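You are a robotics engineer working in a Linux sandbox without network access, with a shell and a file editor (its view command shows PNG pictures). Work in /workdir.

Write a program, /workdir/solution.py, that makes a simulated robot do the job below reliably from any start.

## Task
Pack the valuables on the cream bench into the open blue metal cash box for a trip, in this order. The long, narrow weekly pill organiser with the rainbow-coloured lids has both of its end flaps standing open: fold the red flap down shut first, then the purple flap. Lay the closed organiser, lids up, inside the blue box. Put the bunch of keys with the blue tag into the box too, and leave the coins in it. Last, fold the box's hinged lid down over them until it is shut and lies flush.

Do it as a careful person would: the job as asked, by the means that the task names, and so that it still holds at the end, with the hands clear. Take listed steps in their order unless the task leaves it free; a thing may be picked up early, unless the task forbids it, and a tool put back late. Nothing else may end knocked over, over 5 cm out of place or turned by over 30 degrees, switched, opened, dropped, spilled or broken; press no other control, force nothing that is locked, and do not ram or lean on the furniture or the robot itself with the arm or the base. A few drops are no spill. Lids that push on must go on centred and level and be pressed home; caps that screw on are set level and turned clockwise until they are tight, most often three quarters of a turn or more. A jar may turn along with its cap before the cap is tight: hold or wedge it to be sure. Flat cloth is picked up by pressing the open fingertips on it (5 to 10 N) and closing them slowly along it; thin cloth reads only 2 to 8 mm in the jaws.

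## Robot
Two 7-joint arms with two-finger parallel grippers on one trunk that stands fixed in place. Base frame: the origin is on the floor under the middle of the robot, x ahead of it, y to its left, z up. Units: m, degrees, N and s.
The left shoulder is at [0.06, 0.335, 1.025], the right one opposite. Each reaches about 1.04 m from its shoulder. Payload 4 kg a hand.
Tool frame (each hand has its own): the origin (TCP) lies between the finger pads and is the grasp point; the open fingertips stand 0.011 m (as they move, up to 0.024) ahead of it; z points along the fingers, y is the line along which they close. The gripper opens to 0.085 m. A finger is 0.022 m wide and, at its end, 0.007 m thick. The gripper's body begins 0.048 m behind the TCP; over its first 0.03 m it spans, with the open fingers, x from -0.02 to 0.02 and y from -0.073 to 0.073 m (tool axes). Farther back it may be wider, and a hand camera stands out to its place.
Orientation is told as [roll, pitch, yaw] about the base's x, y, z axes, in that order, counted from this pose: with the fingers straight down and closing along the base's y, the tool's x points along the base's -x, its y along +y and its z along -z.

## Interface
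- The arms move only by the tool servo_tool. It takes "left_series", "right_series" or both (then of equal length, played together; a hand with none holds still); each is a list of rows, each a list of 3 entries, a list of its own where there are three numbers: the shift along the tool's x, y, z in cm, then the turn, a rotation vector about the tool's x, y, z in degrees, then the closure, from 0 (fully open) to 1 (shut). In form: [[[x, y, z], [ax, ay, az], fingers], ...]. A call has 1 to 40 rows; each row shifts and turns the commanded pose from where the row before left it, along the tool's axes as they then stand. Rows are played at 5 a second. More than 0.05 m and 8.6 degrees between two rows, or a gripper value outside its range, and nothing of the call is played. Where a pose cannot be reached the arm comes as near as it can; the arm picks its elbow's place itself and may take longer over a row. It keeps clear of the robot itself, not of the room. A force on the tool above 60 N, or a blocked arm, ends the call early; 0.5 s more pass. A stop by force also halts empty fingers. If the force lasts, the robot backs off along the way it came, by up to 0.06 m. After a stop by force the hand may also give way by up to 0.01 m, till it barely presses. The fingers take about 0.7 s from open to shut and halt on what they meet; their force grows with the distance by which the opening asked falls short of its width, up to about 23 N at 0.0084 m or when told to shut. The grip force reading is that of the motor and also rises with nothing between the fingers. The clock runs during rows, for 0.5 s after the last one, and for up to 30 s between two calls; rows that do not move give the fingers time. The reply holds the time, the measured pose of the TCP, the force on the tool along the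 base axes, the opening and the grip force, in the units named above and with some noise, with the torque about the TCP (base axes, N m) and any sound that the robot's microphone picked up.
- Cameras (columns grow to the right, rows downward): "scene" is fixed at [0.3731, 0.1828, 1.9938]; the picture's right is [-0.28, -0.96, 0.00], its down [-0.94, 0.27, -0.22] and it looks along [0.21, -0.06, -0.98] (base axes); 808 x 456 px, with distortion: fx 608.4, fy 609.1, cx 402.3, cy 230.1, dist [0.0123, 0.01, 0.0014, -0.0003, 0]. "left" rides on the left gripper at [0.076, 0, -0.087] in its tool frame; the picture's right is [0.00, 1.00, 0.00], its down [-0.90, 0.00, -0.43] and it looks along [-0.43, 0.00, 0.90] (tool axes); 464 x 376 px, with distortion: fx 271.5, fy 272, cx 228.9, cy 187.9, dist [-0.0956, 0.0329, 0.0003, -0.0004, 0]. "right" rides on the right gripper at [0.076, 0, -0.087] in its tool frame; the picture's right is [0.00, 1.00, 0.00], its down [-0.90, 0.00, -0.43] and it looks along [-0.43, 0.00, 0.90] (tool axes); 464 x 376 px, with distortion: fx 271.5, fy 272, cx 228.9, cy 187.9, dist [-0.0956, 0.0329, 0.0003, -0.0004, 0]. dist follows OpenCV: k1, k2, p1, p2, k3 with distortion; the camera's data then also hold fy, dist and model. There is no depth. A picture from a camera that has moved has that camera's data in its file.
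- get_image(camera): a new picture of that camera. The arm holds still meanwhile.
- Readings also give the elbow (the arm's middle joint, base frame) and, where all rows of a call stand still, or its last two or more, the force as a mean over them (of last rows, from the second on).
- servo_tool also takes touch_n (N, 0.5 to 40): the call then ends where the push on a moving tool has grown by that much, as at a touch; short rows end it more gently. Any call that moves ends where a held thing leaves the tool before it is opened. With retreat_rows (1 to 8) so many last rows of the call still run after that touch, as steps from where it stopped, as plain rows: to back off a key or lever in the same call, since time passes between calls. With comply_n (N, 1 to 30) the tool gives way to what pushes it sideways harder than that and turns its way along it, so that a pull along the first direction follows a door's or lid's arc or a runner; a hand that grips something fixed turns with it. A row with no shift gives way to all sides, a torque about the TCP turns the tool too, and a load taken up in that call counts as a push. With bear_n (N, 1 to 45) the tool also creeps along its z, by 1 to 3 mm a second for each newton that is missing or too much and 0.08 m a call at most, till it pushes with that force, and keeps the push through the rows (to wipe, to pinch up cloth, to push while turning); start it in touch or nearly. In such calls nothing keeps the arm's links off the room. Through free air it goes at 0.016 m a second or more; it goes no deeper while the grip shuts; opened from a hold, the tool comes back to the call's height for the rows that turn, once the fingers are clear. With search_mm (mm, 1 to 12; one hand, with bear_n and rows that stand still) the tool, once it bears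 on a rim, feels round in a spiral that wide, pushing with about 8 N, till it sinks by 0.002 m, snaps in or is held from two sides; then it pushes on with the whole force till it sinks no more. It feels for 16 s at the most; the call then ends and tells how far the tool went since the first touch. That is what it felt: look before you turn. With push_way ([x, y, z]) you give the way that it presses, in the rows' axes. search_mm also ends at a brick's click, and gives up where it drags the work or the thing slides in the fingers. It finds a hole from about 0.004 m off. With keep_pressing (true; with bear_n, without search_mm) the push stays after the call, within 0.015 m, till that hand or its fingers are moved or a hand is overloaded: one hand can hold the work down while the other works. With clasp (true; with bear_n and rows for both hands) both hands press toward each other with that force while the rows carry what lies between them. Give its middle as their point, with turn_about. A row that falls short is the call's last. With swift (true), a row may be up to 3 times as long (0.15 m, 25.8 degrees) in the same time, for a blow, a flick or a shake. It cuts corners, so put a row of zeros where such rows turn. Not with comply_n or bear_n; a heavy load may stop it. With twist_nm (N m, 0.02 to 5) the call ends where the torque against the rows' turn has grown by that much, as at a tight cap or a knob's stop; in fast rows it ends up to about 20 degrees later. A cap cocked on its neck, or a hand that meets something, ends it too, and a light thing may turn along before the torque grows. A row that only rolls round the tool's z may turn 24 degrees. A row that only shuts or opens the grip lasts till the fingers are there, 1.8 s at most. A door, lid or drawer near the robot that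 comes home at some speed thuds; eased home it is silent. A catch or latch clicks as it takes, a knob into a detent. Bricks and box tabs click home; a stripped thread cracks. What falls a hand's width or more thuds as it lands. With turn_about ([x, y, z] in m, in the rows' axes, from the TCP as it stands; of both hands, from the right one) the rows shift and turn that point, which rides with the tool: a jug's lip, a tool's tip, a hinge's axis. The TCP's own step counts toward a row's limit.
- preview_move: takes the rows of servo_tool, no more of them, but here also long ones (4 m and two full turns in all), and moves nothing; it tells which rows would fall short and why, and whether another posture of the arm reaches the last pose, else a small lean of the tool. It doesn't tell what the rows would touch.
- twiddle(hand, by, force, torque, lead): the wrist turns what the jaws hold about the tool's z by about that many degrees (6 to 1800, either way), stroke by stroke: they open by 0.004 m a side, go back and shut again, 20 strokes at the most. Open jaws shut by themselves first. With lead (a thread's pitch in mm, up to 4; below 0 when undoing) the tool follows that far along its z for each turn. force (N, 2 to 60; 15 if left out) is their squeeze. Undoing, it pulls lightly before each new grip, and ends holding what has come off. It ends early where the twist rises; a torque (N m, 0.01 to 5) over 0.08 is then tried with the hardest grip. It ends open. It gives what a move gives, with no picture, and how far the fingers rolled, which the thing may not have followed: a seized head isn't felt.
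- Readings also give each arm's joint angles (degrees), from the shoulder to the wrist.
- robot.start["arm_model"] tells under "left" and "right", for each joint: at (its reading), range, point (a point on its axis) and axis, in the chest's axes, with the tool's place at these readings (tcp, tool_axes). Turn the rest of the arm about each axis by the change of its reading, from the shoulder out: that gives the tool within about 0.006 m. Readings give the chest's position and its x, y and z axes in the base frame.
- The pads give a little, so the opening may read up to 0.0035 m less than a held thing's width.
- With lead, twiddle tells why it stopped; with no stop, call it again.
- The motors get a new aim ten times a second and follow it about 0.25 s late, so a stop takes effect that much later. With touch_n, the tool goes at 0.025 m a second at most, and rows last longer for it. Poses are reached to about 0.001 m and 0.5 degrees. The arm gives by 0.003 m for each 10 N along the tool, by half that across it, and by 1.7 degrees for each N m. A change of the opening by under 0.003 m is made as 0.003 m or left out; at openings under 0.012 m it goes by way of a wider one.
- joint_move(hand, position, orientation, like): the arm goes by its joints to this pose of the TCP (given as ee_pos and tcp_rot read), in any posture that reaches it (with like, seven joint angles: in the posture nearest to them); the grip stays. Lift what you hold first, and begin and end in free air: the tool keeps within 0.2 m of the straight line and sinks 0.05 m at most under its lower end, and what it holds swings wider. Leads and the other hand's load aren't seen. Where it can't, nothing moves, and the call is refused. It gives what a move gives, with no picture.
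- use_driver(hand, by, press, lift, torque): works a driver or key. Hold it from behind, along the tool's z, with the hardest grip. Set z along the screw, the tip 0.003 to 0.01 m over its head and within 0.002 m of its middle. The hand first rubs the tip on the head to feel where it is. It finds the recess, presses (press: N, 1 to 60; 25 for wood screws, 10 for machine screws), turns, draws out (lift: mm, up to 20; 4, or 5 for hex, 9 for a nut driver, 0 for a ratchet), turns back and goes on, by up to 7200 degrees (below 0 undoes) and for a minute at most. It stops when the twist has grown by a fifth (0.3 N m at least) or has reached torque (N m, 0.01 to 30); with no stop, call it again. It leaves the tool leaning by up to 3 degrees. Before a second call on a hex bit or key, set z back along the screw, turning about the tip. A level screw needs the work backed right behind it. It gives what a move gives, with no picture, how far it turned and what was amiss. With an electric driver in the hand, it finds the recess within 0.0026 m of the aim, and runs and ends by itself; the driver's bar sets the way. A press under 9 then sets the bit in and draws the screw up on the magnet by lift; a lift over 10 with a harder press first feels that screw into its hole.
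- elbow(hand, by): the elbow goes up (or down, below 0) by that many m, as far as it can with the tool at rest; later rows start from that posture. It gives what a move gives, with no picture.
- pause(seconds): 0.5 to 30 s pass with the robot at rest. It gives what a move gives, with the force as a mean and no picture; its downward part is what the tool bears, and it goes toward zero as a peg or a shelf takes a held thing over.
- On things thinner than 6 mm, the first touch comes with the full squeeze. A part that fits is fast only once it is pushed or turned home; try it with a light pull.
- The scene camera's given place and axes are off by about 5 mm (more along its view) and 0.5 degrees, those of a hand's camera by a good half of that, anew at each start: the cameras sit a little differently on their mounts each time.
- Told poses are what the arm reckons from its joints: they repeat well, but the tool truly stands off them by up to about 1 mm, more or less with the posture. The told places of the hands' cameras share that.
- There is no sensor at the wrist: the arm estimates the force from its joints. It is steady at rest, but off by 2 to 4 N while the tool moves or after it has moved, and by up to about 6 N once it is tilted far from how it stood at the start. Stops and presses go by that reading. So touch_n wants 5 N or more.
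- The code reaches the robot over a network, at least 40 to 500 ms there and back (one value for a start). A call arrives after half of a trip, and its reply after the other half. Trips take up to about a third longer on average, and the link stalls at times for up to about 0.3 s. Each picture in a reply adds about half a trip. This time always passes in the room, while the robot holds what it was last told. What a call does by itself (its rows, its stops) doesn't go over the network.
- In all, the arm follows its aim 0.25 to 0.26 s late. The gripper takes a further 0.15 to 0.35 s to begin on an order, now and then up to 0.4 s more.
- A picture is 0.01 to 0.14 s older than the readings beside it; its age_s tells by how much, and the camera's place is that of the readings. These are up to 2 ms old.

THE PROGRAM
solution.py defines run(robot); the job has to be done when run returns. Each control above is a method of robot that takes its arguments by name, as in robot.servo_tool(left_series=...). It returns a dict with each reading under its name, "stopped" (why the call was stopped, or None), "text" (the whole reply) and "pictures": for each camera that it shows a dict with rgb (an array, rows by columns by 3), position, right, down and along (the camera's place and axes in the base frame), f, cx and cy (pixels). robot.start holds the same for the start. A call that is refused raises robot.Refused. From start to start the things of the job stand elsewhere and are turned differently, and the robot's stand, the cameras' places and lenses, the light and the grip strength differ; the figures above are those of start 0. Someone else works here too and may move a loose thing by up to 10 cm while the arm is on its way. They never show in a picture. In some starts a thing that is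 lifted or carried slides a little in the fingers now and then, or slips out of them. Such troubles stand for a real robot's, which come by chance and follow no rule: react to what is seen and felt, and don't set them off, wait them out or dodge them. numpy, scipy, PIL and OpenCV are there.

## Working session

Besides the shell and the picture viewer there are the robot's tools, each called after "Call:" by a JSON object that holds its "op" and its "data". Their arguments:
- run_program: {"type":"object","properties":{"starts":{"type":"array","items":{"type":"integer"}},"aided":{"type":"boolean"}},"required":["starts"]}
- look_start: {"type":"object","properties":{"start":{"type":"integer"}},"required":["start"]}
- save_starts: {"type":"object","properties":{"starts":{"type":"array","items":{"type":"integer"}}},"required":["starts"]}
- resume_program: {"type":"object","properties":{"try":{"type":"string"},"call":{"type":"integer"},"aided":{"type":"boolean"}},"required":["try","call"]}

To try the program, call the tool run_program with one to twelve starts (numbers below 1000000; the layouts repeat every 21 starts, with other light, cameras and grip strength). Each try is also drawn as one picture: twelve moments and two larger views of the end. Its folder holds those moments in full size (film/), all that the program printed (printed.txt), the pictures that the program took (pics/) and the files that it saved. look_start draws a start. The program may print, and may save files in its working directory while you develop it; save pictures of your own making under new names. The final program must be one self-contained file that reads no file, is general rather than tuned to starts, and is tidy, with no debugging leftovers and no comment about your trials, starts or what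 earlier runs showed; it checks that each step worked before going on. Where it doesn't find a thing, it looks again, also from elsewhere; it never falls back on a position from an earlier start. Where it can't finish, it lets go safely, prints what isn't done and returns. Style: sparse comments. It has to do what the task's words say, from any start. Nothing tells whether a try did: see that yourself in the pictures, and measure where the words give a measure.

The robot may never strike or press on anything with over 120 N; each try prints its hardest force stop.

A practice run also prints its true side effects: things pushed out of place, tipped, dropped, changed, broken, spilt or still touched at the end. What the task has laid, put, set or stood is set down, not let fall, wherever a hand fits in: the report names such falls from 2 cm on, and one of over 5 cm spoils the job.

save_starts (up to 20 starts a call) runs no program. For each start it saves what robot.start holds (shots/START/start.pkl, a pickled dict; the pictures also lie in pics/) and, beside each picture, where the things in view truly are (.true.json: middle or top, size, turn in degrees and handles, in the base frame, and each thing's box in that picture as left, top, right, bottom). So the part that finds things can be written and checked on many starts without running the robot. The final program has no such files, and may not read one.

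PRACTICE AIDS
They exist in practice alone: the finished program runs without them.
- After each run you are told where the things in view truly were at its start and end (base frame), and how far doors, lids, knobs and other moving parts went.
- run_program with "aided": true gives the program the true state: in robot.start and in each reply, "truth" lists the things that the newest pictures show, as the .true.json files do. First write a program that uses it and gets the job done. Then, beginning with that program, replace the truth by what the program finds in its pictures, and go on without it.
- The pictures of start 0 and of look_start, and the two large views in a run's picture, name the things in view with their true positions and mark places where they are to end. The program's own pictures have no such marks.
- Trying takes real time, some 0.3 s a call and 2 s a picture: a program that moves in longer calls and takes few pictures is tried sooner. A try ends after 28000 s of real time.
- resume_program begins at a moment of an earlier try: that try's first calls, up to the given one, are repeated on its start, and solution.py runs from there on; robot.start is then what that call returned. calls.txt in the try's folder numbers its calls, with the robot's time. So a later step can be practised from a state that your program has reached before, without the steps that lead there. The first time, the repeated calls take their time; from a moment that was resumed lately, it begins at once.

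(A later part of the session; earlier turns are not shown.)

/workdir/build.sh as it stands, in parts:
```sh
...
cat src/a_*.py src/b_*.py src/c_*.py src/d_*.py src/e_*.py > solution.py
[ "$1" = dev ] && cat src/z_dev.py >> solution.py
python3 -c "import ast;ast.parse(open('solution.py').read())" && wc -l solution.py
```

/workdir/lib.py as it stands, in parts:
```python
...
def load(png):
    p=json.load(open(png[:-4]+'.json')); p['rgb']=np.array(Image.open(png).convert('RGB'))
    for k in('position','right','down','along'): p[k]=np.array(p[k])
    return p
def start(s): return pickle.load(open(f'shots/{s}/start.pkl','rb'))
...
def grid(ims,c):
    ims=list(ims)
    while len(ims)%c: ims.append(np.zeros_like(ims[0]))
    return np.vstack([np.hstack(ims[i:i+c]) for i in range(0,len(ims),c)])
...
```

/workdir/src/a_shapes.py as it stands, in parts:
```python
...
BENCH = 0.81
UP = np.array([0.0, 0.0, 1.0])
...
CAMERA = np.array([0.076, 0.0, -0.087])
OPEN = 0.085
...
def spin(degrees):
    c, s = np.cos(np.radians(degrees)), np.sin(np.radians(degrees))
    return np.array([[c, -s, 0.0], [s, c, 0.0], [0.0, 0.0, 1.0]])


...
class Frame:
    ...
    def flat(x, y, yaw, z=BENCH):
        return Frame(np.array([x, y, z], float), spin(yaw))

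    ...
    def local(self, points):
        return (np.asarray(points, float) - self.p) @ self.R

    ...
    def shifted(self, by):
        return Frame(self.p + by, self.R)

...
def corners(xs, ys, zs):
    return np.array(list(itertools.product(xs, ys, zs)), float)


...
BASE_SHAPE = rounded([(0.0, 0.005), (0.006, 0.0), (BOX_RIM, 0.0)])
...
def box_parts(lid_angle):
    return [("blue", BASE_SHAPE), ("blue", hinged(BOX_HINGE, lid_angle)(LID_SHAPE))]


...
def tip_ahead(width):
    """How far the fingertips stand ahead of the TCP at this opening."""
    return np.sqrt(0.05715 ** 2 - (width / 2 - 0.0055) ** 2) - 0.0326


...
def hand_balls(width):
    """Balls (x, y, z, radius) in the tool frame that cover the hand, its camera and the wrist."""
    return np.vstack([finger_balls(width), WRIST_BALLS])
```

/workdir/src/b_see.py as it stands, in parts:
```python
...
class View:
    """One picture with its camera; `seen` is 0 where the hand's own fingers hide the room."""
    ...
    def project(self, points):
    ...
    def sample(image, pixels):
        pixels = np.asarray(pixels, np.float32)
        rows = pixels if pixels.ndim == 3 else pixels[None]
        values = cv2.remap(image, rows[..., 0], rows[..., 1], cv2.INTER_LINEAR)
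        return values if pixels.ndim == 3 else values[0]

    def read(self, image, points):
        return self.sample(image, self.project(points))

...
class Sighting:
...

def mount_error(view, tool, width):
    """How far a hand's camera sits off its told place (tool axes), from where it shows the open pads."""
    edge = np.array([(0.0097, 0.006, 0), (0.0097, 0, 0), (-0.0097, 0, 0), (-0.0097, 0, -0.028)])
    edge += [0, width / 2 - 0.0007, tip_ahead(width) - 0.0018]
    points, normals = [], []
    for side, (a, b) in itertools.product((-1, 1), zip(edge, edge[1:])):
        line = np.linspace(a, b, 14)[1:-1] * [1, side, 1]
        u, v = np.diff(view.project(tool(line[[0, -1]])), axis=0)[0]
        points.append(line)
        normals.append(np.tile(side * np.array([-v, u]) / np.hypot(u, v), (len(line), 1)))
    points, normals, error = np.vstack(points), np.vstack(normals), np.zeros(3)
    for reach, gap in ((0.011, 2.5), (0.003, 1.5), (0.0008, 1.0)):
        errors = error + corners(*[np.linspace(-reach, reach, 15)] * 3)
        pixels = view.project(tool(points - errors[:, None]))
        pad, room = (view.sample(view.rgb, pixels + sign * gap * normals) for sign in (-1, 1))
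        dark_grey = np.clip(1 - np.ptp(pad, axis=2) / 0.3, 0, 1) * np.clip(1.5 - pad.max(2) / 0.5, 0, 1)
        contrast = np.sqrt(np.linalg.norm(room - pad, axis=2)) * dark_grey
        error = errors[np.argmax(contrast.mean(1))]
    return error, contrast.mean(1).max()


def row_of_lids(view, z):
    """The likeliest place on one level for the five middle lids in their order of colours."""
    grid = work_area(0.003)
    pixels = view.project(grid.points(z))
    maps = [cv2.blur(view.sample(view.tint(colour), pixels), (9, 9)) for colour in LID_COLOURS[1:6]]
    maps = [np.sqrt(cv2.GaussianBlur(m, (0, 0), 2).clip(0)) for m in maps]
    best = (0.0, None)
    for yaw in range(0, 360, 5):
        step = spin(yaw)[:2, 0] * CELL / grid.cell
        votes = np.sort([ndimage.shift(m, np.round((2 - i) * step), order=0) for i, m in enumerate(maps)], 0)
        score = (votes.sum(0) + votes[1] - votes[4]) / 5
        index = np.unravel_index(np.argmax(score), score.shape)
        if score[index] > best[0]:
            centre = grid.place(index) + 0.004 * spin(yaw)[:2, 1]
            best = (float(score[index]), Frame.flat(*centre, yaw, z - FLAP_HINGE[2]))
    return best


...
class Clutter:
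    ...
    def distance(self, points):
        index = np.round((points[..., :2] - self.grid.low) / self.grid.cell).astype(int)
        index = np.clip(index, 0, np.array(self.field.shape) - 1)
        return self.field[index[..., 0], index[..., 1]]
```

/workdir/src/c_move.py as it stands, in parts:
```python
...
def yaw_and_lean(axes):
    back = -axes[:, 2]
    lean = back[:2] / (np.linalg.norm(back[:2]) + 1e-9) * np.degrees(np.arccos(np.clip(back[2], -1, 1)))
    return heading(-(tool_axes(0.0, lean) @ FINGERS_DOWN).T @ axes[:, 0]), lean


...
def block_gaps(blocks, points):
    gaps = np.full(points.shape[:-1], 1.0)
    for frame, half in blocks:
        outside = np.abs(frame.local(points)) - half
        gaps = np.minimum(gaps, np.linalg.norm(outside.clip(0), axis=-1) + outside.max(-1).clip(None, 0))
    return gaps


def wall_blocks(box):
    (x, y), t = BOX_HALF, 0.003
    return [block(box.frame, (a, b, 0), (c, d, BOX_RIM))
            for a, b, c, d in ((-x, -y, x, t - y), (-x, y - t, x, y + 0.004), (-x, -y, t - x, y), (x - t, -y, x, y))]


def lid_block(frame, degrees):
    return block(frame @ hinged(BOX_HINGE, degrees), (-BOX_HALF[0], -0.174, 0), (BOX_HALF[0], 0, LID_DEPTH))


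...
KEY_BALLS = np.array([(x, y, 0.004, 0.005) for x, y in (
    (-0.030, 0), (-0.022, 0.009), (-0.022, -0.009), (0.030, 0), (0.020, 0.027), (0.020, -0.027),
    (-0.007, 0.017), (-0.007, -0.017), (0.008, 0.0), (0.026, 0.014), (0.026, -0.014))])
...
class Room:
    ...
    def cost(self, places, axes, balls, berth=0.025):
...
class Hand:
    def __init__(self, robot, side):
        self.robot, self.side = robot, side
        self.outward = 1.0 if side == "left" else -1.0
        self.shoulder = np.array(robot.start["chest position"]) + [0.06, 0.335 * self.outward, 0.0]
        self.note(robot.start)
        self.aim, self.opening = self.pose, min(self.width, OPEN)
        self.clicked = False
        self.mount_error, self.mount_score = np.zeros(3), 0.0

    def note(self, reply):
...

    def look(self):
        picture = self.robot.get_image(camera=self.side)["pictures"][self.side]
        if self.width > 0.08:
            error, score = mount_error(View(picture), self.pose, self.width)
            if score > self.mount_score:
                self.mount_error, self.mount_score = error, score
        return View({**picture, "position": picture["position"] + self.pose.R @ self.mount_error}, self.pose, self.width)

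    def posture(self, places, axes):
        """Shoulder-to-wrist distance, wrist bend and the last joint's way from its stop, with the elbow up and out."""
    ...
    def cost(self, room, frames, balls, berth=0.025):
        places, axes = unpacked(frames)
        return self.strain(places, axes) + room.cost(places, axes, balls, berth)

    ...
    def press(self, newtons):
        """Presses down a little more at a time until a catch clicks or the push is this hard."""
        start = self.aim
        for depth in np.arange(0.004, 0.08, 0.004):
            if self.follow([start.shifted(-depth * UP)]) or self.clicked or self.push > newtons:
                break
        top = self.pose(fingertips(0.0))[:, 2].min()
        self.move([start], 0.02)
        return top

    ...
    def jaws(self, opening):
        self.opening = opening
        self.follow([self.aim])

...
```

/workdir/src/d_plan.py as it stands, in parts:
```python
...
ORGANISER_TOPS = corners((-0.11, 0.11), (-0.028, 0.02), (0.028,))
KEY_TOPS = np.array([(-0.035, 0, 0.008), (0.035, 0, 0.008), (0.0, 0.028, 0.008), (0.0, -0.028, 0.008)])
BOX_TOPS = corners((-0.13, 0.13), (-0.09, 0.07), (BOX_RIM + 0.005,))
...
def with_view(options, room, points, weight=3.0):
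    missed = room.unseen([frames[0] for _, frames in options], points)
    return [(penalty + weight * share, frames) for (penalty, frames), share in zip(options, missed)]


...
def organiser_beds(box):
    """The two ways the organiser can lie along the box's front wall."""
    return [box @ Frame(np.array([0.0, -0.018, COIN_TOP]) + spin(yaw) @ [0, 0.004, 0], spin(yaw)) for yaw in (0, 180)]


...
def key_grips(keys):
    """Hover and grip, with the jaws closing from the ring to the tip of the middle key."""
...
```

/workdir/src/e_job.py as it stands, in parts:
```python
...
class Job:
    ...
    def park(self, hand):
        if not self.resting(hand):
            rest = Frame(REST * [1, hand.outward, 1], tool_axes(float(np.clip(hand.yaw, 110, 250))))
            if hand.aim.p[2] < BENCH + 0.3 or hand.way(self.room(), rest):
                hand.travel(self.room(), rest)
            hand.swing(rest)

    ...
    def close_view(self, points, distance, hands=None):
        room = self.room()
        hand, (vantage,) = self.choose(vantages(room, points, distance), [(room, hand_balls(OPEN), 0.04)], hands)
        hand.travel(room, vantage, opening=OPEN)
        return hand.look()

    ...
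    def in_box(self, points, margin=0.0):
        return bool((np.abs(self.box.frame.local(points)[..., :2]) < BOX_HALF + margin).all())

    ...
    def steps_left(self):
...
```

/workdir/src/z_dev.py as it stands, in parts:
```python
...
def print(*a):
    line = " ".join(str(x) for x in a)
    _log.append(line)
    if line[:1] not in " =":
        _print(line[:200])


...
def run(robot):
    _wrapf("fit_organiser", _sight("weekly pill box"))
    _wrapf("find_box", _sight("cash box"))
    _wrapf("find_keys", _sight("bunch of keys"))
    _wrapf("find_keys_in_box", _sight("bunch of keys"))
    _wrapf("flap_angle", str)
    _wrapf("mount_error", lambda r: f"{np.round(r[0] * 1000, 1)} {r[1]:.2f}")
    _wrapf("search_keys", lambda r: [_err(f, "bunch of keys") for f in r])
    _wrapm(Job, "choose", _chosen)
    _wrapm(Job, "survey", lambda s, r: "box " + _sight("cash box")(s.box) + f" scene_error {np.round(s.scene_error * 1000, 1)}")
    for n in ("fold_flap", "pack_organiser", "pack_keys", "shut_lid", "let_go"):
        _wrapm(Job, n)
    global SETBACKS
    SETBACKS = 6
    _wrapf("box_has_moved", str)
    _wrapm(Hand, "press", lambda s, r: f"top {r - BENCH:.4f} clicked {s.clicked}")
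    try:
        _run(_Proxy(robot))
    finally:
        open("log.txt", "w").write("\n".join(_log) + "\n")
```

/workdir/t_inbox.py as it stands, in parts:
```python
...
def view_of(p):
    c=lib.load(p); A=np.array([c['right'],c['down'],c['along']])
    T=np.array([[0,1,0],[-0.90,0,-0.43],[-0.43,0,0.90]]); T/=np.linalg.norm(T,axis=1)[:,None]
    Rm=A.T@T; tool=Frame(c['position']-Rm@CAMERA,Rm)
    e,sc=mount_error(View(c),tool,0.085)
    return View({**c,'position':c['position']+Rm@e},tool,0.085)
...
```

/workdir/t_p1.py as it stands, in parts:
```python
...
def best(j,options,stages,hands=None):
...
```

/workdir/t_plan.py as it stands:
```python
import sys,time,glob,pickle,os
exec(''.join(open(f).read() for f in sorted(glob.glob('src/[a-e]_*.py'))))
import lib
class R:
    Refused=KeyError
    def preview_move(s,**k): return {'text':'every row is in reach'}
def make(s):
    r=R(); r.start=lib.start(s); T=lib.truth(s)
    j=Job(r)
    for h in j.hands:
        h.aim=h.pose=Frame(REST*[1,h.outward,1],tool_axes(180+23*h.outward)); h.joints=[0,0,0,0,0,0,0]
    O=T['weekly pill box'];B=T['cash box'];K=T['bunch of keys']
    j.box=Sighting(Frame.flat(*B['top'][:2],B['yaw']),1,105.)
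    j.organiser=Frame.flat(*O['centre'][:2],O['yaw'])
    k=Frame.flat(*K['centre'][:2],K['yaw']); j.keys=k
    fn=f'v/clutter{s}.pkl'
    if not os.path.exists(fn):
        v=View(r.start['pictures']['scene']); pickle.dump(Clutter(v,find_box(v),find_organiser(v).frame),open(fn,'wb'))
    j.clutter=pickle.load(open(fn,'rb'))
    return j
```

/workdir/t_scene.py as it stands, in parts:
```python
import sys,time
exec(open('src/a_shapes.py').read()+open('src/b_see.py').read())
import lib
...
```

View /workdir/v/a.png

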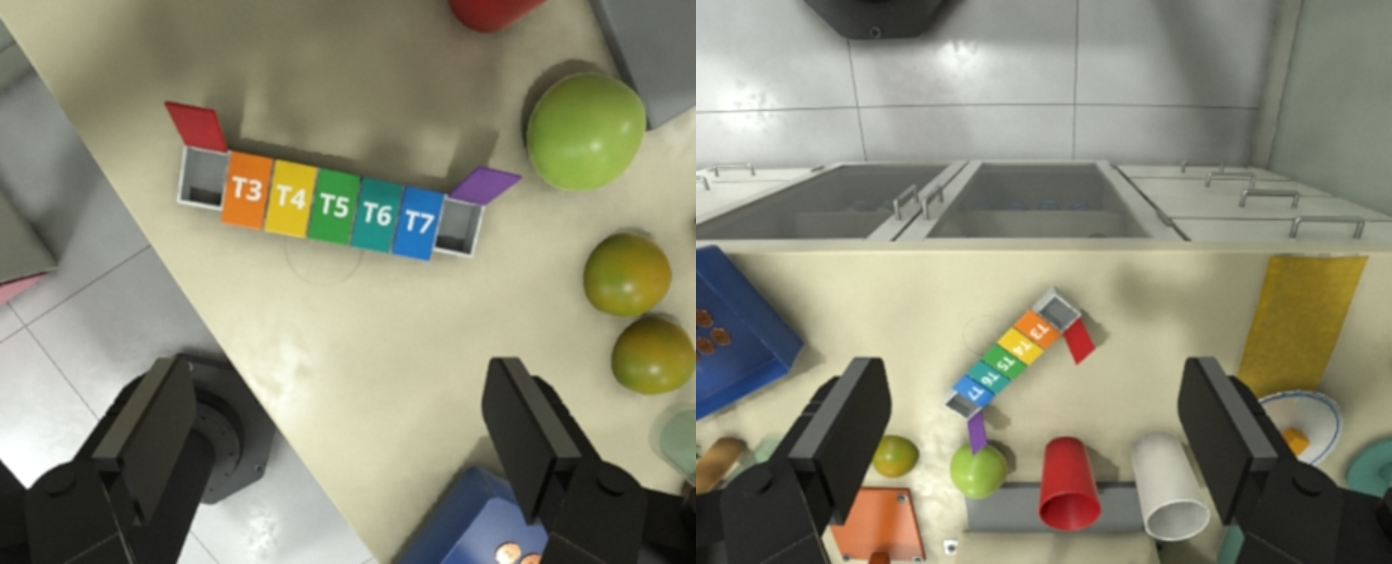

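```bash
cd /workdir && python3 - <<'E'
def sub(f,a,b):
    s=open(f).read(); assert s.count(a)==1,(f,a,s.count(a)); open(f,'w').write(s.replace(a,b))
f='src/b_see.py'
s=open(f).read(); a=s.index('def mount_error'); b=s.index('def row_of_lids')
s=s[:a]+'''def pad_contrast(view, tool, errors, gap):
    """How well the open pads' outline shows where it would if the camera sat off by each of these errors."""
    edge = np.array([(0.0097, 0.006, 0), (0.0097, 0, 0), (-0.0097, 0, 0), (-0.0097, 0, -0.028)])
    edge += [0, OPEN / 2 - 0.0007, tip_ahead(OPEN) - 0.0018]
    points, normals = [], []
    for side, (a, b) in itertools.product((-1, 1), zip(edge, edge[1:])):
        line = np.linspace(a, b, 14)[1:-1] * [1, side, 1]
        u, v = np.diff(view.project(tool(line[[0, -1]])), axis=0)[0]
        points.append(line)
        normals.append(np.tile(side * np.array([-v, u]) / np.hypot(u, v), (len(line), 1)))
    pixels = view.project(tool(np.vstack(points) - errors[:, None]))
    pad, room = (view.sample(view.rgb, pixels + sign * gap * np.vstack(normals)) for sign in (-1, 1))
    dark_grey = np.clip(1 - np.ptp(pad, axis=2) / 0.3, 0, 1) * np.clip(1.5 - pad.max(2) / 0.5, 0, 1)
    return (np.sqrt(np.linalg.norm(room - pad, axis=2)) * dark_grey).mean(1)


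def mount_error(shots):
    """How far a hand's camera sits off its told place (tool axes), from (view, tool) pairs with open jaws."""
    error = np.zeros(3)
    for reach, gap in ((0.011, 2.5), (0.003, 1.5), (0.0008, 1.0)):
        errors = error + corners(*[np.linspace(-reach, reach, 15)] * 3)
        contrast = np.mean([pad_contrast(view, tool, errors, gap) for view, tool in shots], 0)
        error = errors[np.argmax(contrast - 300 * (errors ** 2).sum(1))]
    return error


'''+s[b:]
open(f,'w').write(s)
f='src/c_move.py'
sub(f,'''        self.mount_error, self.mount_score = np.zeros(3), 0.0
''','''        self.mount_error, self.shots = np.zeros(3), []
        if side in robot.start["pictures"]:
            self.calibrate(robot.start["pictures"][side])
''')
sub(f,'''    def look(self):
        picture = self.robot.get_image(camera=self.side)["pictures"][self.side]
        if self.width > 0.08:
            error, score = mount_error(View(picture), self.pose, self.width)
            if score > self.mount_score:
                self.mount_error, self.mount_score = error, score
''','''    def calibrate(self, picture):
        if self.width > OPEN - 0.001 and len(self.shots) < 4:
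            self.shots.append((View(picture), self.pose))
            self.mount_error = mount_error(self.shots)

    def look(self):
        picture = self.robot.get_image(camera=self.side)["pictures"][self.side]
        self.calibrate(picture)
''')
sub('src/z_dev.py','''lambda r: f"{np.round(r[0] * 1000, 1)} {r[1]:.2f}")''','''lambda r: f"{np.round(r * 1000, 1)}")''')
sub('t_inbox.py',"e,sc=mount_error(View(c),tool,0.085)","e=mount_error([(View(c),tool)])")
E
cat > t_mount.py <<'E'
exec(open('t_plan.py').read())
import re
def shot(p):
    c=lib.load(p); A=np.array([c['right'],c['down'],c['along']])
    T=np.array([[0,1,0],[-0.9015,0,-0.4327],[-0.4327,0,0.9015]]); T/=np.linalg.norm(T,axis=1)[:,None]
    Rm=A.T@T; return View(c),Frame(c['position']-Rm@CAMERA,Rm)
for d in sorted(glob.glob('runs/02[01]_start*')):
    lines=open(d+'/log.txt').read().split('\n'); pics=sorted(p for p in glob.glob(d+'/pics/*.png') if not p.split('/')[-1].startswith('000'))
    gi=[i for i,l in enumerate(lines) if 'get_image' in l]
    for side in('left','right'):
        S=[shot(d+f'/pics/000_{side}.png')]+[shot(p) for p,i in zip(pics,gi) if side in p and 'mount_error' in lines[i+1]]
        old=[lines[i+1][17:].split('(')[0] for p,i in zip(pics,gi) if side in p and 'mount_error' in lines[i+1]]
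        print(d[5:],side[0],*[np.round(mount_error(S[:k])*1000,1) for k in range(1,min(5,len(S)+1))],'| old',max(old,key=lambda x:float(x.split()[-1])) if old else '')
E
python3 t_mount.py; sed -n 18,30p runs/021_start20/calls.txt | cut -c1-150; cat base_exp.py | head -50
```

```text
020_start10 l [ 0.9 -0.3  1.8] [ 0.9 -0.3  1.7] [ 1.  -0.3  1.5] | old [ 0.5 -0.8  0.8] 0.68 
020_start10 r [-2.3  0.2  5.7] [-2.2  0.2  5.8] [-2.3  0.2  5.8] [-2.3  0.2  6. ] | old [-2.3  0.   5. ] 0.80 
020_start11 l [-2.6  2.4  1.9] [-2.4  2.3  1.9] [-2.3  2.3  1.8] | old [-2.7  2.6  1.8] 0.60 
020_start11 r [-2.5  1.5  4.5] [-2.3  1.5  4.7] [-2.4  1.5  4.7] [-2.3  1.5  4.7] | old [-2.7  2.9  4.3] 0.67 
020_start12 l [-0.7 -0.1 -2.2] [-0.4 -0.1 -2.5] | old [-1.   0.4 -2.1] 0.61 
020_start12 r [-2.2 -4.1  1.6] [-2.2 -4.1  1.7] [-2.2 -4.1  1.6] [-2.2 -4.1  1.6] | old [-1.7 -3.3  0.4] 0.75 
020_start13 l [ 2.9 -1.8  0.2] [ 2.9 -1.8  0.2] [ 3.  -1.8  0. ] | old [ 3.7 -2.1 -0.9] 0.68 
020_start13 r [-2.6 -1.6  5.1] [-2.6 -1.7  5.1] [-2.7 -1.7  5.2] [-2.6 -1.7  5.1] | old [-4.  -1.5  4.1] 0.79 
020_start14 l [-3.7 -0.5  7.4] [-3.7 -0.5  7.4] [-3.7 -0.5  7.4] | old [-4.  -0.5  7.4] 0.65 
020_start14 r [ 1.8  2.1 -0.4] [ 1.7  2.1 -0.3] [ 1.7  2.1 -0.3] [ 1.7  2.1 -0.3] | old [ 1.7  2.4 -1.1] 0.80 
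020_start9 l [ 2.3 -0.1 -4.2] [ 2.3 -0.1 -4.2] [ 2.4 -0.1 -4.3] | old [ 1.7  0.5 -4.7] 0.77 
020_start9 r [-0.3  3.6  1.3] [-0.2  3.6  1.4] [-0.3  3.6  1.4] [-0.3  3.6  1.4] | old [-1.7  4.4  0. ] 0.75 
021_start15 l [-0.8 -2.   2.7] [-0.7 -2.   2.8] [-0.5 -2.   2.7] | old [-0.3 -2.4  2. ] 0.54 
021_start15 r [ 0.3  1.6 -0.9] [ 0.3  1.6 -0.6] [ 0.3  1.6 -0.7] [ 0.3  1.6 -0.7] | old [ 0.9  1.3 -1.8] 0.70 
021_start16 l [-0.5 -0.1  0.9] [-0.5 -0.1  0.9] [-0.3 -0.1  0.7] [-0.3 -0.1  0.7] | old [-0.1  0.2 -0.1] 0.61 
021_start16 r [-7.2  2.9  7.8] [-7.3  2.8  7.9] [-7.2  2.9  7.8] [-7.2  2.9  7.6] | old [-8.3  3.3  6.2] 0.59 
021_start17 l [ 2.6 -2.7  3. ] [ 2.6 -2.7  3. ] [ 2.6 -2.7  2.9] [ 2.6 -2.7  3. ] | old [ 1.6 -3.   2.4] 0.66 
021_start17 r [ 1.9 -1.5  1.5] [ 1.9 -1.5  1.6] [ 1.9 -1.5  1.6] [ 1.8 -1.5  1.7] | old [ 1.  -0.8  0.4] 0.67 
021_start18 l [-0.4  1.6  6.3] [-0.3  1.6  6.2] [-0.1  1.6  5.9] [-0.1  1.6  5.9] | old [0.1 1.6 5.7] 0.48 
021_start18 r [ 2.7 -0.1  2.8] [ 2.7 -0.1  2.7] [ 2.7 -0.1  2.7] [ 2.7 -0.1  2.7] | old [3.4 0.1 2.2] 0.66 
021_start19 l [-1.5  1.6  2.6] [-1.5  1.6  2.6] [-1.5  1.6  2.6] | old [-2.   2.   2.1] 0.78 
021_start19 r [0.7 1.6 4.1] [0.5 1.6 4.3] [0.5 1.6 4.3] [0.6 1.6 4.2] | old [0.9 2.1 3.1] 0.87 
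021_start20 l [-1.1  2.   0.1] [-1.3  2.1  0.3] [-1.3  2.1  0.3] | old [-1.4  1.9 -0.4] 0.55 
021_start20 r [-1.8 -0.4  4. ] [-1.7 -0.4  3.9] [-1.7 -0.4  3.9] [-1.7 -0.4  3.9] | old [-1.8 -1.   2.5] 0.81 
18 42.1 s servo_tool
19 42.9 s servo_tool
20 43.8 s servo_tool
21 44.6 s servo_tool
22 45.7 s servo_tool
23 46.1 s preview_move
24 49.5 s servo_tool
25 49.5 s get_image
26 52.8 s servo_tool
27 57.0 s servo_tool
28 57.7 s servo_tool
29 58.5 s servo_tool
30 59.2 s servo_tool
import numpy as np, cv2, json
from scipy.spatial.transform import Rotation as Rot
R0=np.diag([-1.,1,-1])
UP=np.array([0,0,1.])
def rz(a): return Rot.from_euler('z',a,degrees=True).as_matrix()
def rax(ax,a): return Rot.from_rotvec(np.asarray(ax,float)/np.linalg.norm(ax)*np.radians(a)).as_matrix()
def down(yaw): return rz(yaw)@R0
class B:
    def __init__(s,robot):
        s.r=robot; s.last=robot.start; s.g={'left':0.,'right':0.}; s.truth={}
        s.note(robot.start); s.cmd={h:s.pose(h) for h in s.g}
    def note(s,rep):
        s.last={**s.last,**rep}
        for t in rep.get('truth',[]) or []:
            if isinstance(t,dict):
                s.truth[t['name']]={**s.truth.get(t['name'],{}),**t}
        return rep
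    def pose(s,h):
        return np.array(s.last[h+'_ee_pos']),Rot.from_euler('xyz',s.last[h+'_tcp_rot'],degrees=True).as_matrix()@R0
    def rows(s,h,way,step=0.04,turn=8,frm=None):
        p,R=s.cmd[h]; out=[]
        for w in way:
            q,Q=np.asarray(w[0],float),w[1]
            if len(w)>2: s.g[h]=w[2]
            rv=Rot.from_matrix(R.T@Q).as_rotvec()
            n=int(max(1,np.ceil(np.linalg.norm(q-p)/step),np.ceil(np.degrees(np.linalg.norm(rv))/turn)))
            d=(q-p)/n; dR=Rot.from_rotvec(rv/n).as_matrix()
            for i in range(n):
                out.append([list(map(float,R.T@d*100)),list(map(float,np.degrees(rv/n))),float(s.g[h])]); R=R@dR
            p=q
        return out
    def go(s,h,way,step=0.04,turn=8,frm=None,say='',**kw):
        rows=s.rows(h,way,step,turn,frm)
        for i in range(0,len(rows),40):
            rep=s.note(s.r.servo_tool(**{h+'_series':rows[i:i+40]},**kw))
            if rep['stopped']: break
        p,R=s.pose(h)
        s.cmd[h]=(p,R) if rep['stopped'] or 'comply_n' in kw or 'bear_n' in kw else (np.asarray(way[-1][0],float),way[-1][1])
        if say or rep['stopped'] or 'heard' in rep: print(say,h[0],'e',np.round((p-way[-1][0])*1000,1),'F',rep[h+'_contact_force'],'w',rep[h+'_gripper_width'],rep[h+'_grasp_force'],(rep['stopped'] or '')[:90],rep.get('heard',''))
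        return rep
    def pic(s,c):
        return s.note(s.r.get_image(camera=c))['pictures'][c]

def tip(w): return 0.011+np.sqrt(0.05715**2-(w/2-0.0055)**2)-0.0436
def cl(w): return 1-w/0.085
```

```bash
cd /workdir && cat > solution.py <<'E'
import numpy as np
from scipy.spatial.transform import Rotation as Rot
def run(robot):
    R=Rot.from_euler('xyz',robot.start['left_tcp_rot'],degrees=True).as_matrix()@np.diag([-1.,1,-1])
    for i in range(8):
        r=robot.servo_tool(left_series=[[(R.T@[0,0,-0.1]).tolist(),[0,0,0],1.0]])
        print(r['left_ee_pos'],r['left_contact_force'],r['left_gripper_width'],r['stopped'],r.get('heard'))
        if r['stopped'] or r.get('heard'): break
    print(r['text'][:700])
    robot.servo_tool(left_series=[[(R.T@[0,0,4]).tolist(),[0,0,0],1.0]]*2)
E
```

```text
(no output)
```

Call:
{"op": "resume_program", "data": {"try": "021_start20", "call": 19, "aided": true}}

```text
start 20: the program ran to its end; ended at 46 s after 4 calls; force stops 0; side effects: none; picture: runs/022_start20/film.png
truly, at the start (base frame, m): monday lid of the pill box middle [0.661, 0.123, 0.858], turned to 110.0 degrees (shut 0.0, open 110.0); sunday lid of the pill box middle [0.543, 0.256, 0.858], turned to 110.0 degrees (shut 0.0, open 110.0); weekly pill box middle [0.622, 0.207, 0.821], turned 132.0 degrees; cash box top [0.635, -0.062, 0.814], turned 6.0 degrees; bunch of keys middle [0.656, -0.535, 0.813], turned -9.0 degrees; cash box lid middle [0.623, 0.067, 0.944], turned to 105.0 degrees (shut 0.0, open 105.0); saturday lid of the pill box middle [0.585, 0.254, 0.834], turned to -0.0 degrees (shut 0.0, open 110.0); friday lid of the pill box middle [0.605, 0.232, 0.834], turned to -0.0 degrees (shut 0.0, open 110.0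); thursday lid of the pill box middle [0.625, 0.21, 0.834], turned to -0.0 degrees (shut 0.0, open 110.0); wednesday lid of the pill box middle [0.645, 0.187, 0.834], turned to -0.0 degrees (shut 0.0, open 110.0); coin middle [0.607, -0.08, 0.815], turned -84.0 degrees; coin middle [0.604, -0.05, 0.815], turned -84.0 degrees; tuesday lid of the pill box middle [0.665, 0.165, 0.834], turned to -0.0 degrees (shut 0.0, open 110.0); cash box middle [0.635, -0.062, 0.836], turned 6.0 degrees; coin middle [0.636, -0.077, 0.815], turned -84.0 degrees; coin middle [0.634, -0.047, 0.815], turned -84.0 degrees
truly, at the end (base frame, m): monday lid of the pill box middle [0.684, 0.143, 0.834], turned to -0.0 degrees (shut 0.0, open 110.0); sunday lid of the pill box middle [0.542, 0.255, 0.858], turned to 110.0 degrees (shut 0.0, open 110.0); weekly pill box middle [0.621, 0.207, 0.821], turned 132.0 degrees; cash box top [0.635, -0.062, 0.814], turned 6.0 degrees; bunch of keys middle [0.656, -0.535, 0.813], turned -9.0 degrees; cash box lid middle [0.623, 0.067, 0.944], turned to 105.0 degrees (shut 0.0, open 105.0); tuesday lid of the pill box middle [0.664, 0.165, 0.834], turned to -0.0 degrees (shut 0.0, open 110.0); wednesday lid of the pill box middle [0.644, 0.187, 0.834], turned to -0.0 degrees (shut 0.0, open 110.0); thursday lid of the pill box middle [0.624, 0.21, 0.834], turned to -0.0 degrees (shut 0.0, open 110.0); friday lid of the pill box middle [0.604, 0.232, 0.834], turned to -0.0 degrees (shut 0.0, open 110.0); saturday lid of the pill box middle [0.585, 0.254, 0.834], turned to -0.0 degrees (shut 0.0, open 110.0); orange half middle [0.825, 0.125, 0.827], turned -90.0 degrees; orange half middle [0.83, 0.205, 0.827], turned -90.0 degrees; glass middle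 [0.825, 0.035, 0.863], turned -90.0 degrees; coin middle [0.663, -0.044, 0.815], turned -84.0 degrees; coin middle [0.634, -0.047, 0.815], turned -84.0 degrees
truly, parts that move: monday lid of the pill box turns from 0 (shut) to 110 (open) degrees: 110 at the start, -0 to 110 on the way, -0 at the end; sunday lid of the pill box turns from 0 (shut) to 110 (open) degrees: 110 at the start, 110 to 110 on the way, 110 at the end; cash box lid turns from 0 (shut) to 105 (open) degrees: 105 at the start, 105 to 105 on the way, 105 at the end; saturday lid of the pill box turns from 0 (shut) to 110 (open) degrees: -0 at the start, -0 to -0 on the way, -0 at the end; friday lid of the pill box turns from 0 (shut) to 110 (open) degrees: -0 at the start, -0 to -0 on the way, -0 at the end; thursday lid of the pill box turns from 0 (shut) to 110 (open) degrees: -0 at the start, -0 to -0 on the way, -0 at the end; wednesday lid of the pill box turns from 0 (shut) to 110 (open) degrees: -0 at the start, -0 to -0 on the way, -0 at the end; tuesday lid of the pill box turns from 0 (shut) to 110 (open) degrees: -0 at the start, -0 to -0 on the way, -0 at the end
[0.6888, 0.1532, 0.8611] [-0.8, 0.6, 12.0] 0.0 None None
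[0.6889, 0.1532, 0.8609] [-1.4, 0.5, 13.3] 0.0 None None
[0.6902, 0.1538, 0.8588] [0.6, 1.0, 12.0] 0.0 None click
time: 45.1
left_ee_pos: [0.6902, 0.1538, 0.8588]
left_tcp_rot: [23.8, -19.3, -142.0]
left_contact_force: [0.6, 1.0, 12.0]
left_wrist_torque: [0.21, -0.12, 0.33]
left_gripper_width: 0.0
left_grasp_force: 30.1
left_joint angles: [5.9, 55.2, 9.4, 61.3, -41.3, 68.9, -25.4]
left_elbow: [0.4051, 0.2999, 1.2639]
right_ee_pos: [0.33, -0.4499, 1.1007]
right_tcp_rot: [0.0, -0.1, -119.9]
right_contact_force: [0.5, 0.9, -2.8]
right_wrist_torque: [-0.17, 0.19, -0.16]
right_gripper_width: 0.0852
right_grasp_force: 0.1
right_joint angles: [2.2, -3.3, 24.8, 99.4, 1.5, 83.6, 82.5]
right_elbow: [0.0389, -0.337, 1.4449]
left joints allow a turn about the tool's z of: [250.0, -160.0]
chest position: [-0.0002, -
```

```bash
cd /workdir && sed -i 's/\[0,0,-0.1\]/[0,0,-1.2]/; /text/d' solution.py
```

```text
(no output)
```

Call:
{"op": "resume_program", "data": {"try": "021_start20", "call": 19, "aided": true}}

```text
start 20: the program ran to its end; ended at 45 s after 2 calls; force stops 0; side effects: none; picture: runs/023_start20/film.png
truly, at the start (base frame, m): monday lid of the pill box middle [0.661, 0.123, 0.858], turned to 110.0 degrees (shut 0.0, open 110.0); sunday lid of the pill box middle [0.543, 0.256, 0.858], turned to 110.0 degrees (shut 0.0, open 110.0); weekly pill box middle [0.622, 0.207, 0.821], turned 132.0 degrees; cash box top [0.635, -0.062, 0.814], turned 6.0 degrees; bunch of keys middle [0.656, -0.535, 0.813], turned -9.0 degrees; cash box lid middle [0.623, 0.067, 0.944], turned to 105.0 degrees (shut 0.0, open 105.0); saturday lid of the pill box middle [0.585, 0.254, 0.834], turned to -0.0 degrees (shut 0.0, open 110.0);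 friday lid of the pill box middle [0.605, 0.232, 0.834], turned to -0.0 degrees (shut 0.0, open 110.0); thursday lid of the pill box middle [0.625, 0.21, 0.834], turned to -0.0 degrees (shut 0.0, open 110.0); wednesday lid of the pill box middle [0.645, 0.187, 0.834], turned to -0.0 degrees (shut 0.0, open 110.0); coin middle [0.607, -0.08, 0.815], turned -84.0 degrees; coin middle [0.604, -0.05, 0.815], turned -84.0 degrees; tuesday lid of the pill box middle [0.665, 0.165, 0.834], turned to -0.0 degrees (shut 0.0, open 110.0); cash box middle [0.635, -0.062, 0.836], turned 6.0 degrees; coin middle [0.636, -0.077, 0.815], turned -84.0 degrees; coin middle [0.634, -0.047, 0.815], turned -84.0 degrees
truly, at the end (base frame, m): monday lid of the pill box middle [0.683, 0.143, 0.834], turned to -0.0 degrees (shut 0.0, open 110.0); sunday lid of the pill box middle [0.541, 0.255, 0.858], turned to 110.0 degrees (shut 0.0, open 110.0); weekly pill box middle [0.621, 0.207, 0.821], turned 132.0 degrees; cash box top [0.635, -0.062, 0.814], turned 6.0 degrees; bunch of keys middle [0.656, -0.535, 0.813], turned -9.0 degrees; cash box lid middle [0.623, 0.067, 0.944], turned to 105.0 degrees (shut 0.0, open 105.0); tuesday lid of the pill box middle [0.663, 0.166, 0.834], turned to -0.0 degrees (shut 0.0, open 110.0); wednesday lid of the pill box middle [0.644, 0.188, 0.834], turned to -0.0 degrees (shut 0.0, open 110.0); thursday lid of the pill box middle [0.624, 0.21, 0.834], turned to -0.0 degrees (shut 0.0, open 110.0); friday lid of the pill box middle [0.604, 0.232, 0.834], turned to -0.0 degrees (shut 0.0, open 110.0); orange half middle [0.825, 0.125, 0.827], turned -90.0 degrees; saturday lid of the pill box middle [0.584, 0.254, 0.834], turned to -0.0 degrees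 (shut 0.0, open 110.0); orange half middle [0.83, 0.205, 0.827], turned -90.0 degrees; glass middle [0.825, 0.035, 0.863], turned -90.0 degrees; coin middle [0.663, -0.044, 0.815], turned -84.0 degrees; coin middle [0.634, -0.047, 0.815], turned -84.0 degrees
truly, parts that move: monday lid of the pill box turns from 0 (shut) to 110 (open) degrees: 110 at the start, -0 to 110 on the way, -0 at the end; sunday lid of the pill box turns from 0 (shut) to 110 (open) degrees: 110 at the start, 110 to 110 on the way, 110 at the end; cash box lid turns from 0 (shut) to 105 (open) degrees: 105 at the start, 105 to 105 on the way, 105 at the end; saturday lid of the pill box turns from 0 (shut) to 110 (open) degrees: -0 at the start, -0 to -0 on the way, -0 at the end; friday lid of the pill box turns from 0 (shut) to 110 (open) degrees: -0 at the start, -0 to -0 on the way, -0 at the end; thursday lid of the pill box turns from 0 (shut) to 110 (open) degrees: -0 at the start, -0 to -0 on the way, -0 at the end; wednesday lid of the pill box turns from 0 (shut) to 110 (open) degrees: -0 at the start, -0 to -0 on the way, -0 at the end; tuesday lid of the pill box turns from 0 (shut) to 110 (open) degrees: -0 at the start, -0 to -0 on the way, -0 at the end
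[0.6902, 0.1533, 0.8584] [-3.9, 1.7, 23.1] 0.0 None click
```

```bash
cd /workdir && grep -rhao "passed its limit at [0-9]* N" runs | sort | uniq -c; grep -rla "passed its limit" runs; ls runs/021_start20 runs/023_start20
```

```text
      2 passed its limit at 60 N
runs/021_start18/log.txt
runs/021_start20/log.txt
runs/021_start20:
calls.txt
film
film.png
log.txt
pics
printed.txt
solution.py

runs/023_start20:
calls.txt
film
film.png
printed.txt
solution.py
```

```bash
cd /workdir && sed -i 's/if self.follow(\[start.shifted(-depth \* UP)\]) or/if self.follow([start.shifted(-depth * UP)], 0.001) or/' src/c_move.py && grep -n "depth \* UP" src/c_move.py
cat > t_mc.py <<'E'
exec(open('t_p1.py').read().split('for s in range')[0])
from multiprocessing import Pool
def one(a):
    s,seed=a; rng=np.random.default_rng(seed); j=make(s); j.standing=set(); j.organiser=organiser_beds(j.box.frame)[0]; room=j.room()
    for _ in range(100):
        k=j.keys.shifted(spin(rng.uniform(0,360))[:,0]*rng.uniform(0.05,0.10))
        P=k(KEY_BALLS[:,:3])
        if block_gaps(wall_blocks(j.box),P).min()>0.015 and j.clutter.distance(P).min()>0.0 and P[:,0].min()>j.clutter.line-0.275 and not j.in_box(k.p): break
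    c,t,f=best(j,with_view(key_grips(k), room, k(KEY_TOPS), 1.0),[(room, hand_balls(.085), 0.012)] * 2)
    return s,c,t,k.p[:2].round(2),round(k.yaw),j.box.frame.local(k.p)[:2].round(2),round(float(j.clutter.distance(k.p)),2)
with Pool(8) as p: R_=p.map(one,[(s,s*100+i) for s in range(21) for i in range(24)])
C=np.array([r[1] for r in R_]); print(len(C),[(t,(C>t).sum()) for t in (1.5,3,5,50)])
for r in R_:
    if r[1]>3: print(r[0],*r[2:])
E
nproc; time python3 t_mc.py
```

```text
276:            if self.follow([start.shifted(-depth * UP)], 0.001) or self.clicked or self.push > newtons:
2
504 [(1.5, np.int64(45)), (3, np.int64(8)), (5, np.int64(6)), (50, np.int64(5))]
15 r 104.5 L 0 g-14 [ 0.6  -0.16] 56 [ 0.   -0.14] 0.2
15 r 104.4 L 0 g-13 [ 0.6  -0.16] 56 [ 0.   -0.14] 0.19
15 r 6.3 L30 g 2 [ 0.58 -0.15] 56 [-0.02 -0.14] 0.21
18 r 103.7 L 0 g-7 [ 0.66 -0.22] -70 [-0.19  0.07] 0.14
18 l 5.0 L30 g 7 [ 0.57 -0.2 ] -70 [-0.13  0.14] 0.24
18 l 3.5 L20 g17 [ 0.55 -0.22] -70 [-0.14  0.17] 0.26
18 l 108.3 L30 g-10 [ 0.58 -0.18] -70 [-0.11  0.12] 0.23
18 r 102.8 L 0 g-3 [ 0.67 -0.22] -70 [-0.2   0.06] 0.14
real	2m56.490s
user	4m57.605s
sys	0m48.666s
```

```bash
cd /workdir && cat > t_tab2.py <<'E'
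exec(open('t_plan.py').read())
for s in list(range(21))+[21,24]:
    j=make(s); b=j.box.frame; o=j.organiser; k=j.keys
    oc=o(corners((-0.105,0.105),(-0.028,0.036),(0.0,)))
    print('%2d line %.2f B %.2f %.2f %4.0f | O %.2f %.2f %4.0f gapbox %.2f clut %.2f xmin %.2f| K %.2f %.2f %4.0f'%(s,j.clutter.line,*b.p[:2],b.yaw,*o.p[:2],o.yaw,block_gaps(wall_blocks(j.box),oc).min(),j.clutter.distance(oc).min(),oc[:,0].min(),*k.p[:2],k.yaw))
E
python3 t_tab2.py
```

```text
 0 line 0.86 B 0.66 -0.26  -91 | O 0.71 0.43  -44 gapbox 0.47 clut 0.05 xmin 0.62| K 0.65 -0.51 -156
 1 line 0.79 B 0.61 -0.14   99 | O 0.62 0.35 -167 gapbox 0.32 clut 0.07 xmin 0.51| K 0.56 -0.44  -50
 2 line 0.79 B 0.64 0.02    8 | O 0.67 0.50  147 gapbox 0.29 clut 0.03 xmin 0.56| K 0.67 -0.27  155
 3 line 0.86 B 0.72 -0.05  -89 | O 0.72 0.43 -142 gapbox 0.27 clut 0.03 xmin 0.62| K 0.71 -0.38  -84
 4 line 0.80 B 0.63 0.01  103 | O 0.62 0.52 -159 gapbox 0.33 clut 0.07 xmin 0.51| K 0.74 -0.46 -106
 5 line 0.79 B 0.62 -0.11  -91 | O 0.61 0.24  -53 gapbox 0.13 clut 0.09 xmin 0.53| K 0.60 -0.30  -29
 6 line 0.79 B 0.63 0.03  -63 | O 0.66 0.45   80 gapbox 0.16 clut 0.09 xmin 0.61| K 0.69 -0.48 -150
 7 line 0.79 B 0.66 0.03   82 | O 0.63 0.48   69 gapbox 0.21 clut 0.10 xmin 0.56| K 0.70 -0.32   63
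 8 line 0.78 B 0.63 -0.04  104 | O 0.73 0.23  -88 gapbox 0.03 clut 0.01 xmin 0.70| K 0.71 -0.31   16
 9 line 0.81 B 0.63 -0.07  -58 | O 0.69 0.41   76 gapbox 0.23 clut 0.07 xmin 0.63| K 0.60 -0.48  -13
10 line 0.79 B 0.67 -0.05  -89 | O 0.69 0.39  -90 gapbox 0.21 clut 0.07 xmin 0.66| K 0.57 -0.23   -6
11 line 0.79 B 0.62 -0.07  -46 | O 0.56 0.23   96 gapbox 0.05 clut 0.20 xmin 0.51| K 0.60 -0.58   89
12 line 0.78 B 0.65 -0.11  -95 | O 0.68 0.16  -32 gapbox 0.08 clut -0.01 xmin 0.57| K 0.66 -0.43 -152
13 line 0.80 B 0.63 -0.06  -98 | O 0.61 0.23  -48 gapbox 0.08 clut 0.09 xmin 0.52| K 0.66 -0.42   41
14 line 0.80 B 0.61 -0.12  -84 | O 0.67 0.16 -139 gapbox 0.06 clut 0.03 xmin 0.58| K 0.67 -0.54  107
15 line 0.79 B 0.63 -0.02  -15 | O 0.58 0.35   46 gapbox 0.16 clut 0.11 xmin 0.49| K 0.57 -0.23   56
16 line 0.80 B 0.63 0.02    0 | O 0.62 0.37  126 gapbox 0.15 clut 0.10 xmin 0.53| K 0.75 -0.33 -117
17 line 0.79 B 0.65 0.03   77 | O 0.62 0.40   10 gapbox 0.20 clut 0.07 xmin 0.51| K 0.71 -0.25  -73
18 line 0.80 B 0.63 -0.02  118 | O 0.65 0.38  -41 gapbox 0.17 clut 0.04 xmin 0.56| K 0.61 -0.26  -70
19 line 0.79 B 0.62 -0.12 -112 | O 0.60 0.30  171 gapbox 0.25 clut 0.07 xmin 0.50| K 0.73 -0.52   34
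20 line 0.80 B 0.64 -0.06    6 | O 0.62 0.21  132 gapbox 0.07 clut 0.08 xmin 0.52| K 0.66 -0.54   -9
21 line 0.85 B 0.66 -0.26  -91 | O 0.71 0.43  -44 gapbox 0.47 clut 0.04 xmin 0.62| K 0.65 -0.51 -156
24 line 0.84 B 0.72 -0.05  -89 | O 0.72 0.43 -142 gapbox 0.27 clut 0.01 xmin 0.62| K 0.71 -0.38  -84
```

```bash
cd /workdir && cat > t_mock.py <<'E'
import os; os.environ['OMP_NUM_THREADS']='1'; os.environ['OPENBLAS_NUM_THREADS']='1'
exec(open('t_plan.py').read())
cv2.setNumThreads(1)
W={}
def _follow(self,frames,step=0.04,degrees=8.4,**o):
    self.aim=self.pose=frames[-1]; self.joints=[0]*6+[self.outward*(180-self.posture(self.aim.p[None],self.aim.R[None])[2][0])]
    self.width=self.opening or (W['job'].hold.width if W['job'].hold and W['job'].hold.hand is self else 0.0)
    if o.get('touch_n')==5: self.aim=self.pose=frames[-1].shifted(0.015*UP); return 'as much as was asked'
    if o.get('touch_n')==25: self.clicked=True
Hand.follow=_follow; Hand.swing=lambda s,g:_follow(s,[g]); Hand.look=lambda s:None; Hand.calibrate=lambda s,p:None
def _press(s,n): s.clicked=True; return BENCH+0.082
Hand.press=_press
_route=Hand.route
def route(s,room,goal,balls,laden):
    c,fr=_route(s,room,goal,balls,laden); s.last=(c,fr,room,balls); return c,fr
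Hand.route=route
_travel=Hand.travel
def travel(s,room,goal,load=None,opening=None):
    _travel(s,room,goal,load,opening); c,fr,room,balls=s.last
    g=min((block_gaps(room.blocks,x(balls[:,:3]))-balls[:,3]).min() for x in fr)
    W['log'].append('%s%s%.0f'%('T' if load is None else 'C',s.side[0],g*1000))
Hand.travel=travel
_choose=Job.choose
def choose(s,options,stages,hands=None,load=None):
    h,f=_choose(s,options,stages,hands,load)
    g=min((block_gaps(r.blocks,x(b[:,:3]))-b[:,3]).min() for x,(r,b,_) in zip(f,stages) if _>0)
    c=max(h.cost(r,[x],b,be)[0] for x,(r,b,be) in zip(f,stages))
    W['log'].append('[%.1f g%.0f L%.0f]'%(c,g*1000,np.linalg.norm(yaw_and_lean(f[-1].R)[1]))); W['worst']=max(W['worst'],c); return h,f
Job.choose=choose
Job.confirm_organiser=lambda s,h:Frame(np.zeros(3),np.eye(3)); Job.confirm_box=lambda s:None; Job.scene=lambda s:None
def note_organiser(s,v,f): s.organiser=f; s.organiser_packed=s.in_box(f.p)
Job.note_organiser=note_organiser
fit_organiser=lambda v,f,*a,**k:Sighting(f,1.0)
search_keys=lambda *a:[W['job'].keys]; find_keys=lambda *a:Sighting(W['job'].keys,1.0); find_keys_in_box=lambda *a:True
find_box=lambda v:W['job'].box
def play(j):
    W.update(job=j,log=[],worst=0)
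    for h in j.hands: _follow(h,[h.aim])
    try:
        name='survey'; j.close_view(j.box.frame(BOX_TOPS),0.38); j.close_view(j.organiser(ORGANISER_TOPS),0.28)
        for _ in range(8):
            if not j.steps_left(): break
            name,step=j.steps_left()[0]; W['log'].append('|'); step()
        for h in j.hands: j.park(h)
        return 'ok' if not j.steps_left() else 'loop'
    except Trouble as t: return name+': '+str(t)
def layout(seed):
    rng=np.random.default_rng(seed); j=make(5); far=rng.random()<0.15; line=0.85 if far else 0.79; edge=line-0.28
    c=j.clutter; c.line=line; c.field=line-c.grid.x
    while True:
        b=Frame.flat(rng.uniform(edge+0.1,edge+0.16),rng.uniform(-0.26 if far else -0.15,0.04),rng.uniform(-180,180))
        P=b(BASE_SHAPE); L=b(box_parts(105)[1][1])
        if P[:,0].min()>edge-0.01 and P[:,0].max()<line and L[:,0].max()<line+0.06: break
    j.box=Sighting(b,1,105.); room=Room(wall_blocks(j.box)+[lid_block(b,105)],None)
    while True:
        o=Frame.flat(rng.uniform(edge+0.05,edge+0.22),b.p[1]+rng.uniform(0.25,0.55 if not far else 0.7),rng.uniform(-180,180)); P=o(corners(np.linspace(-0.105,0.105,7),(-0.028,0.036),(0.0,)))
        if P[:,0].min()>edge-0.01 and P[:,0].max()<line and block_gaps(room.blocks,P).min()>0.03 and o.p[1]<0.54: break
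    while True:
        k=Frame.flat(rng.uniform(edge+0.05,edge+0.24),b.p[1]-rng.uniform(0.18,0.52),rng.uniform(-180,180))
        if block_gaps(room.blocks,k.p[None]).min()>0.08 and k.p[1]>-0.6: break
    j.organiser,j.keys=o,k
    return j
def describe(j):
    b,o,k=j.box.frame,j.organiser,j.keys
    return 'B %.2f %.2f %4.0f O %.2f %.2f %4.0f K %.2f %.2f %4.0f'%(*b.p[:2],b.yaw,*o.p[:2],o.yaw,*k.p[:2],k.yaw)
def one(s):
    j=make(s) if s<41 else layout(s); d=describe(j); t0=time.time(); r=play(j)
    return s,r,W['worst'],d,' '.join(W['log']),time.time()-t0
if __name__=='__main__':
    from multiprocessing import Pool
    seeds=eval(sys.argv[1]); limit=float(sys.argv[2]); n=0
    with Pool(2) as p:
        for s,r,w,d,l,t in p.imap(one,seeds):
            n+=r=='ok'
            if r!='ok' or w>limit: print(s,r,'%.1f'%w,d,'%.0fs'%t,'\n     ',l[-330:] if len(sys.argv)>3 else '',flush=True)
    print('ok',n,'of',len(seeds))
E
time python3 t_mock.py "range(21)" 1.5 v
```

```text
ok 21 of 21
real	1m8.176s
user	2m7.602s
sys	0m2.917s
```

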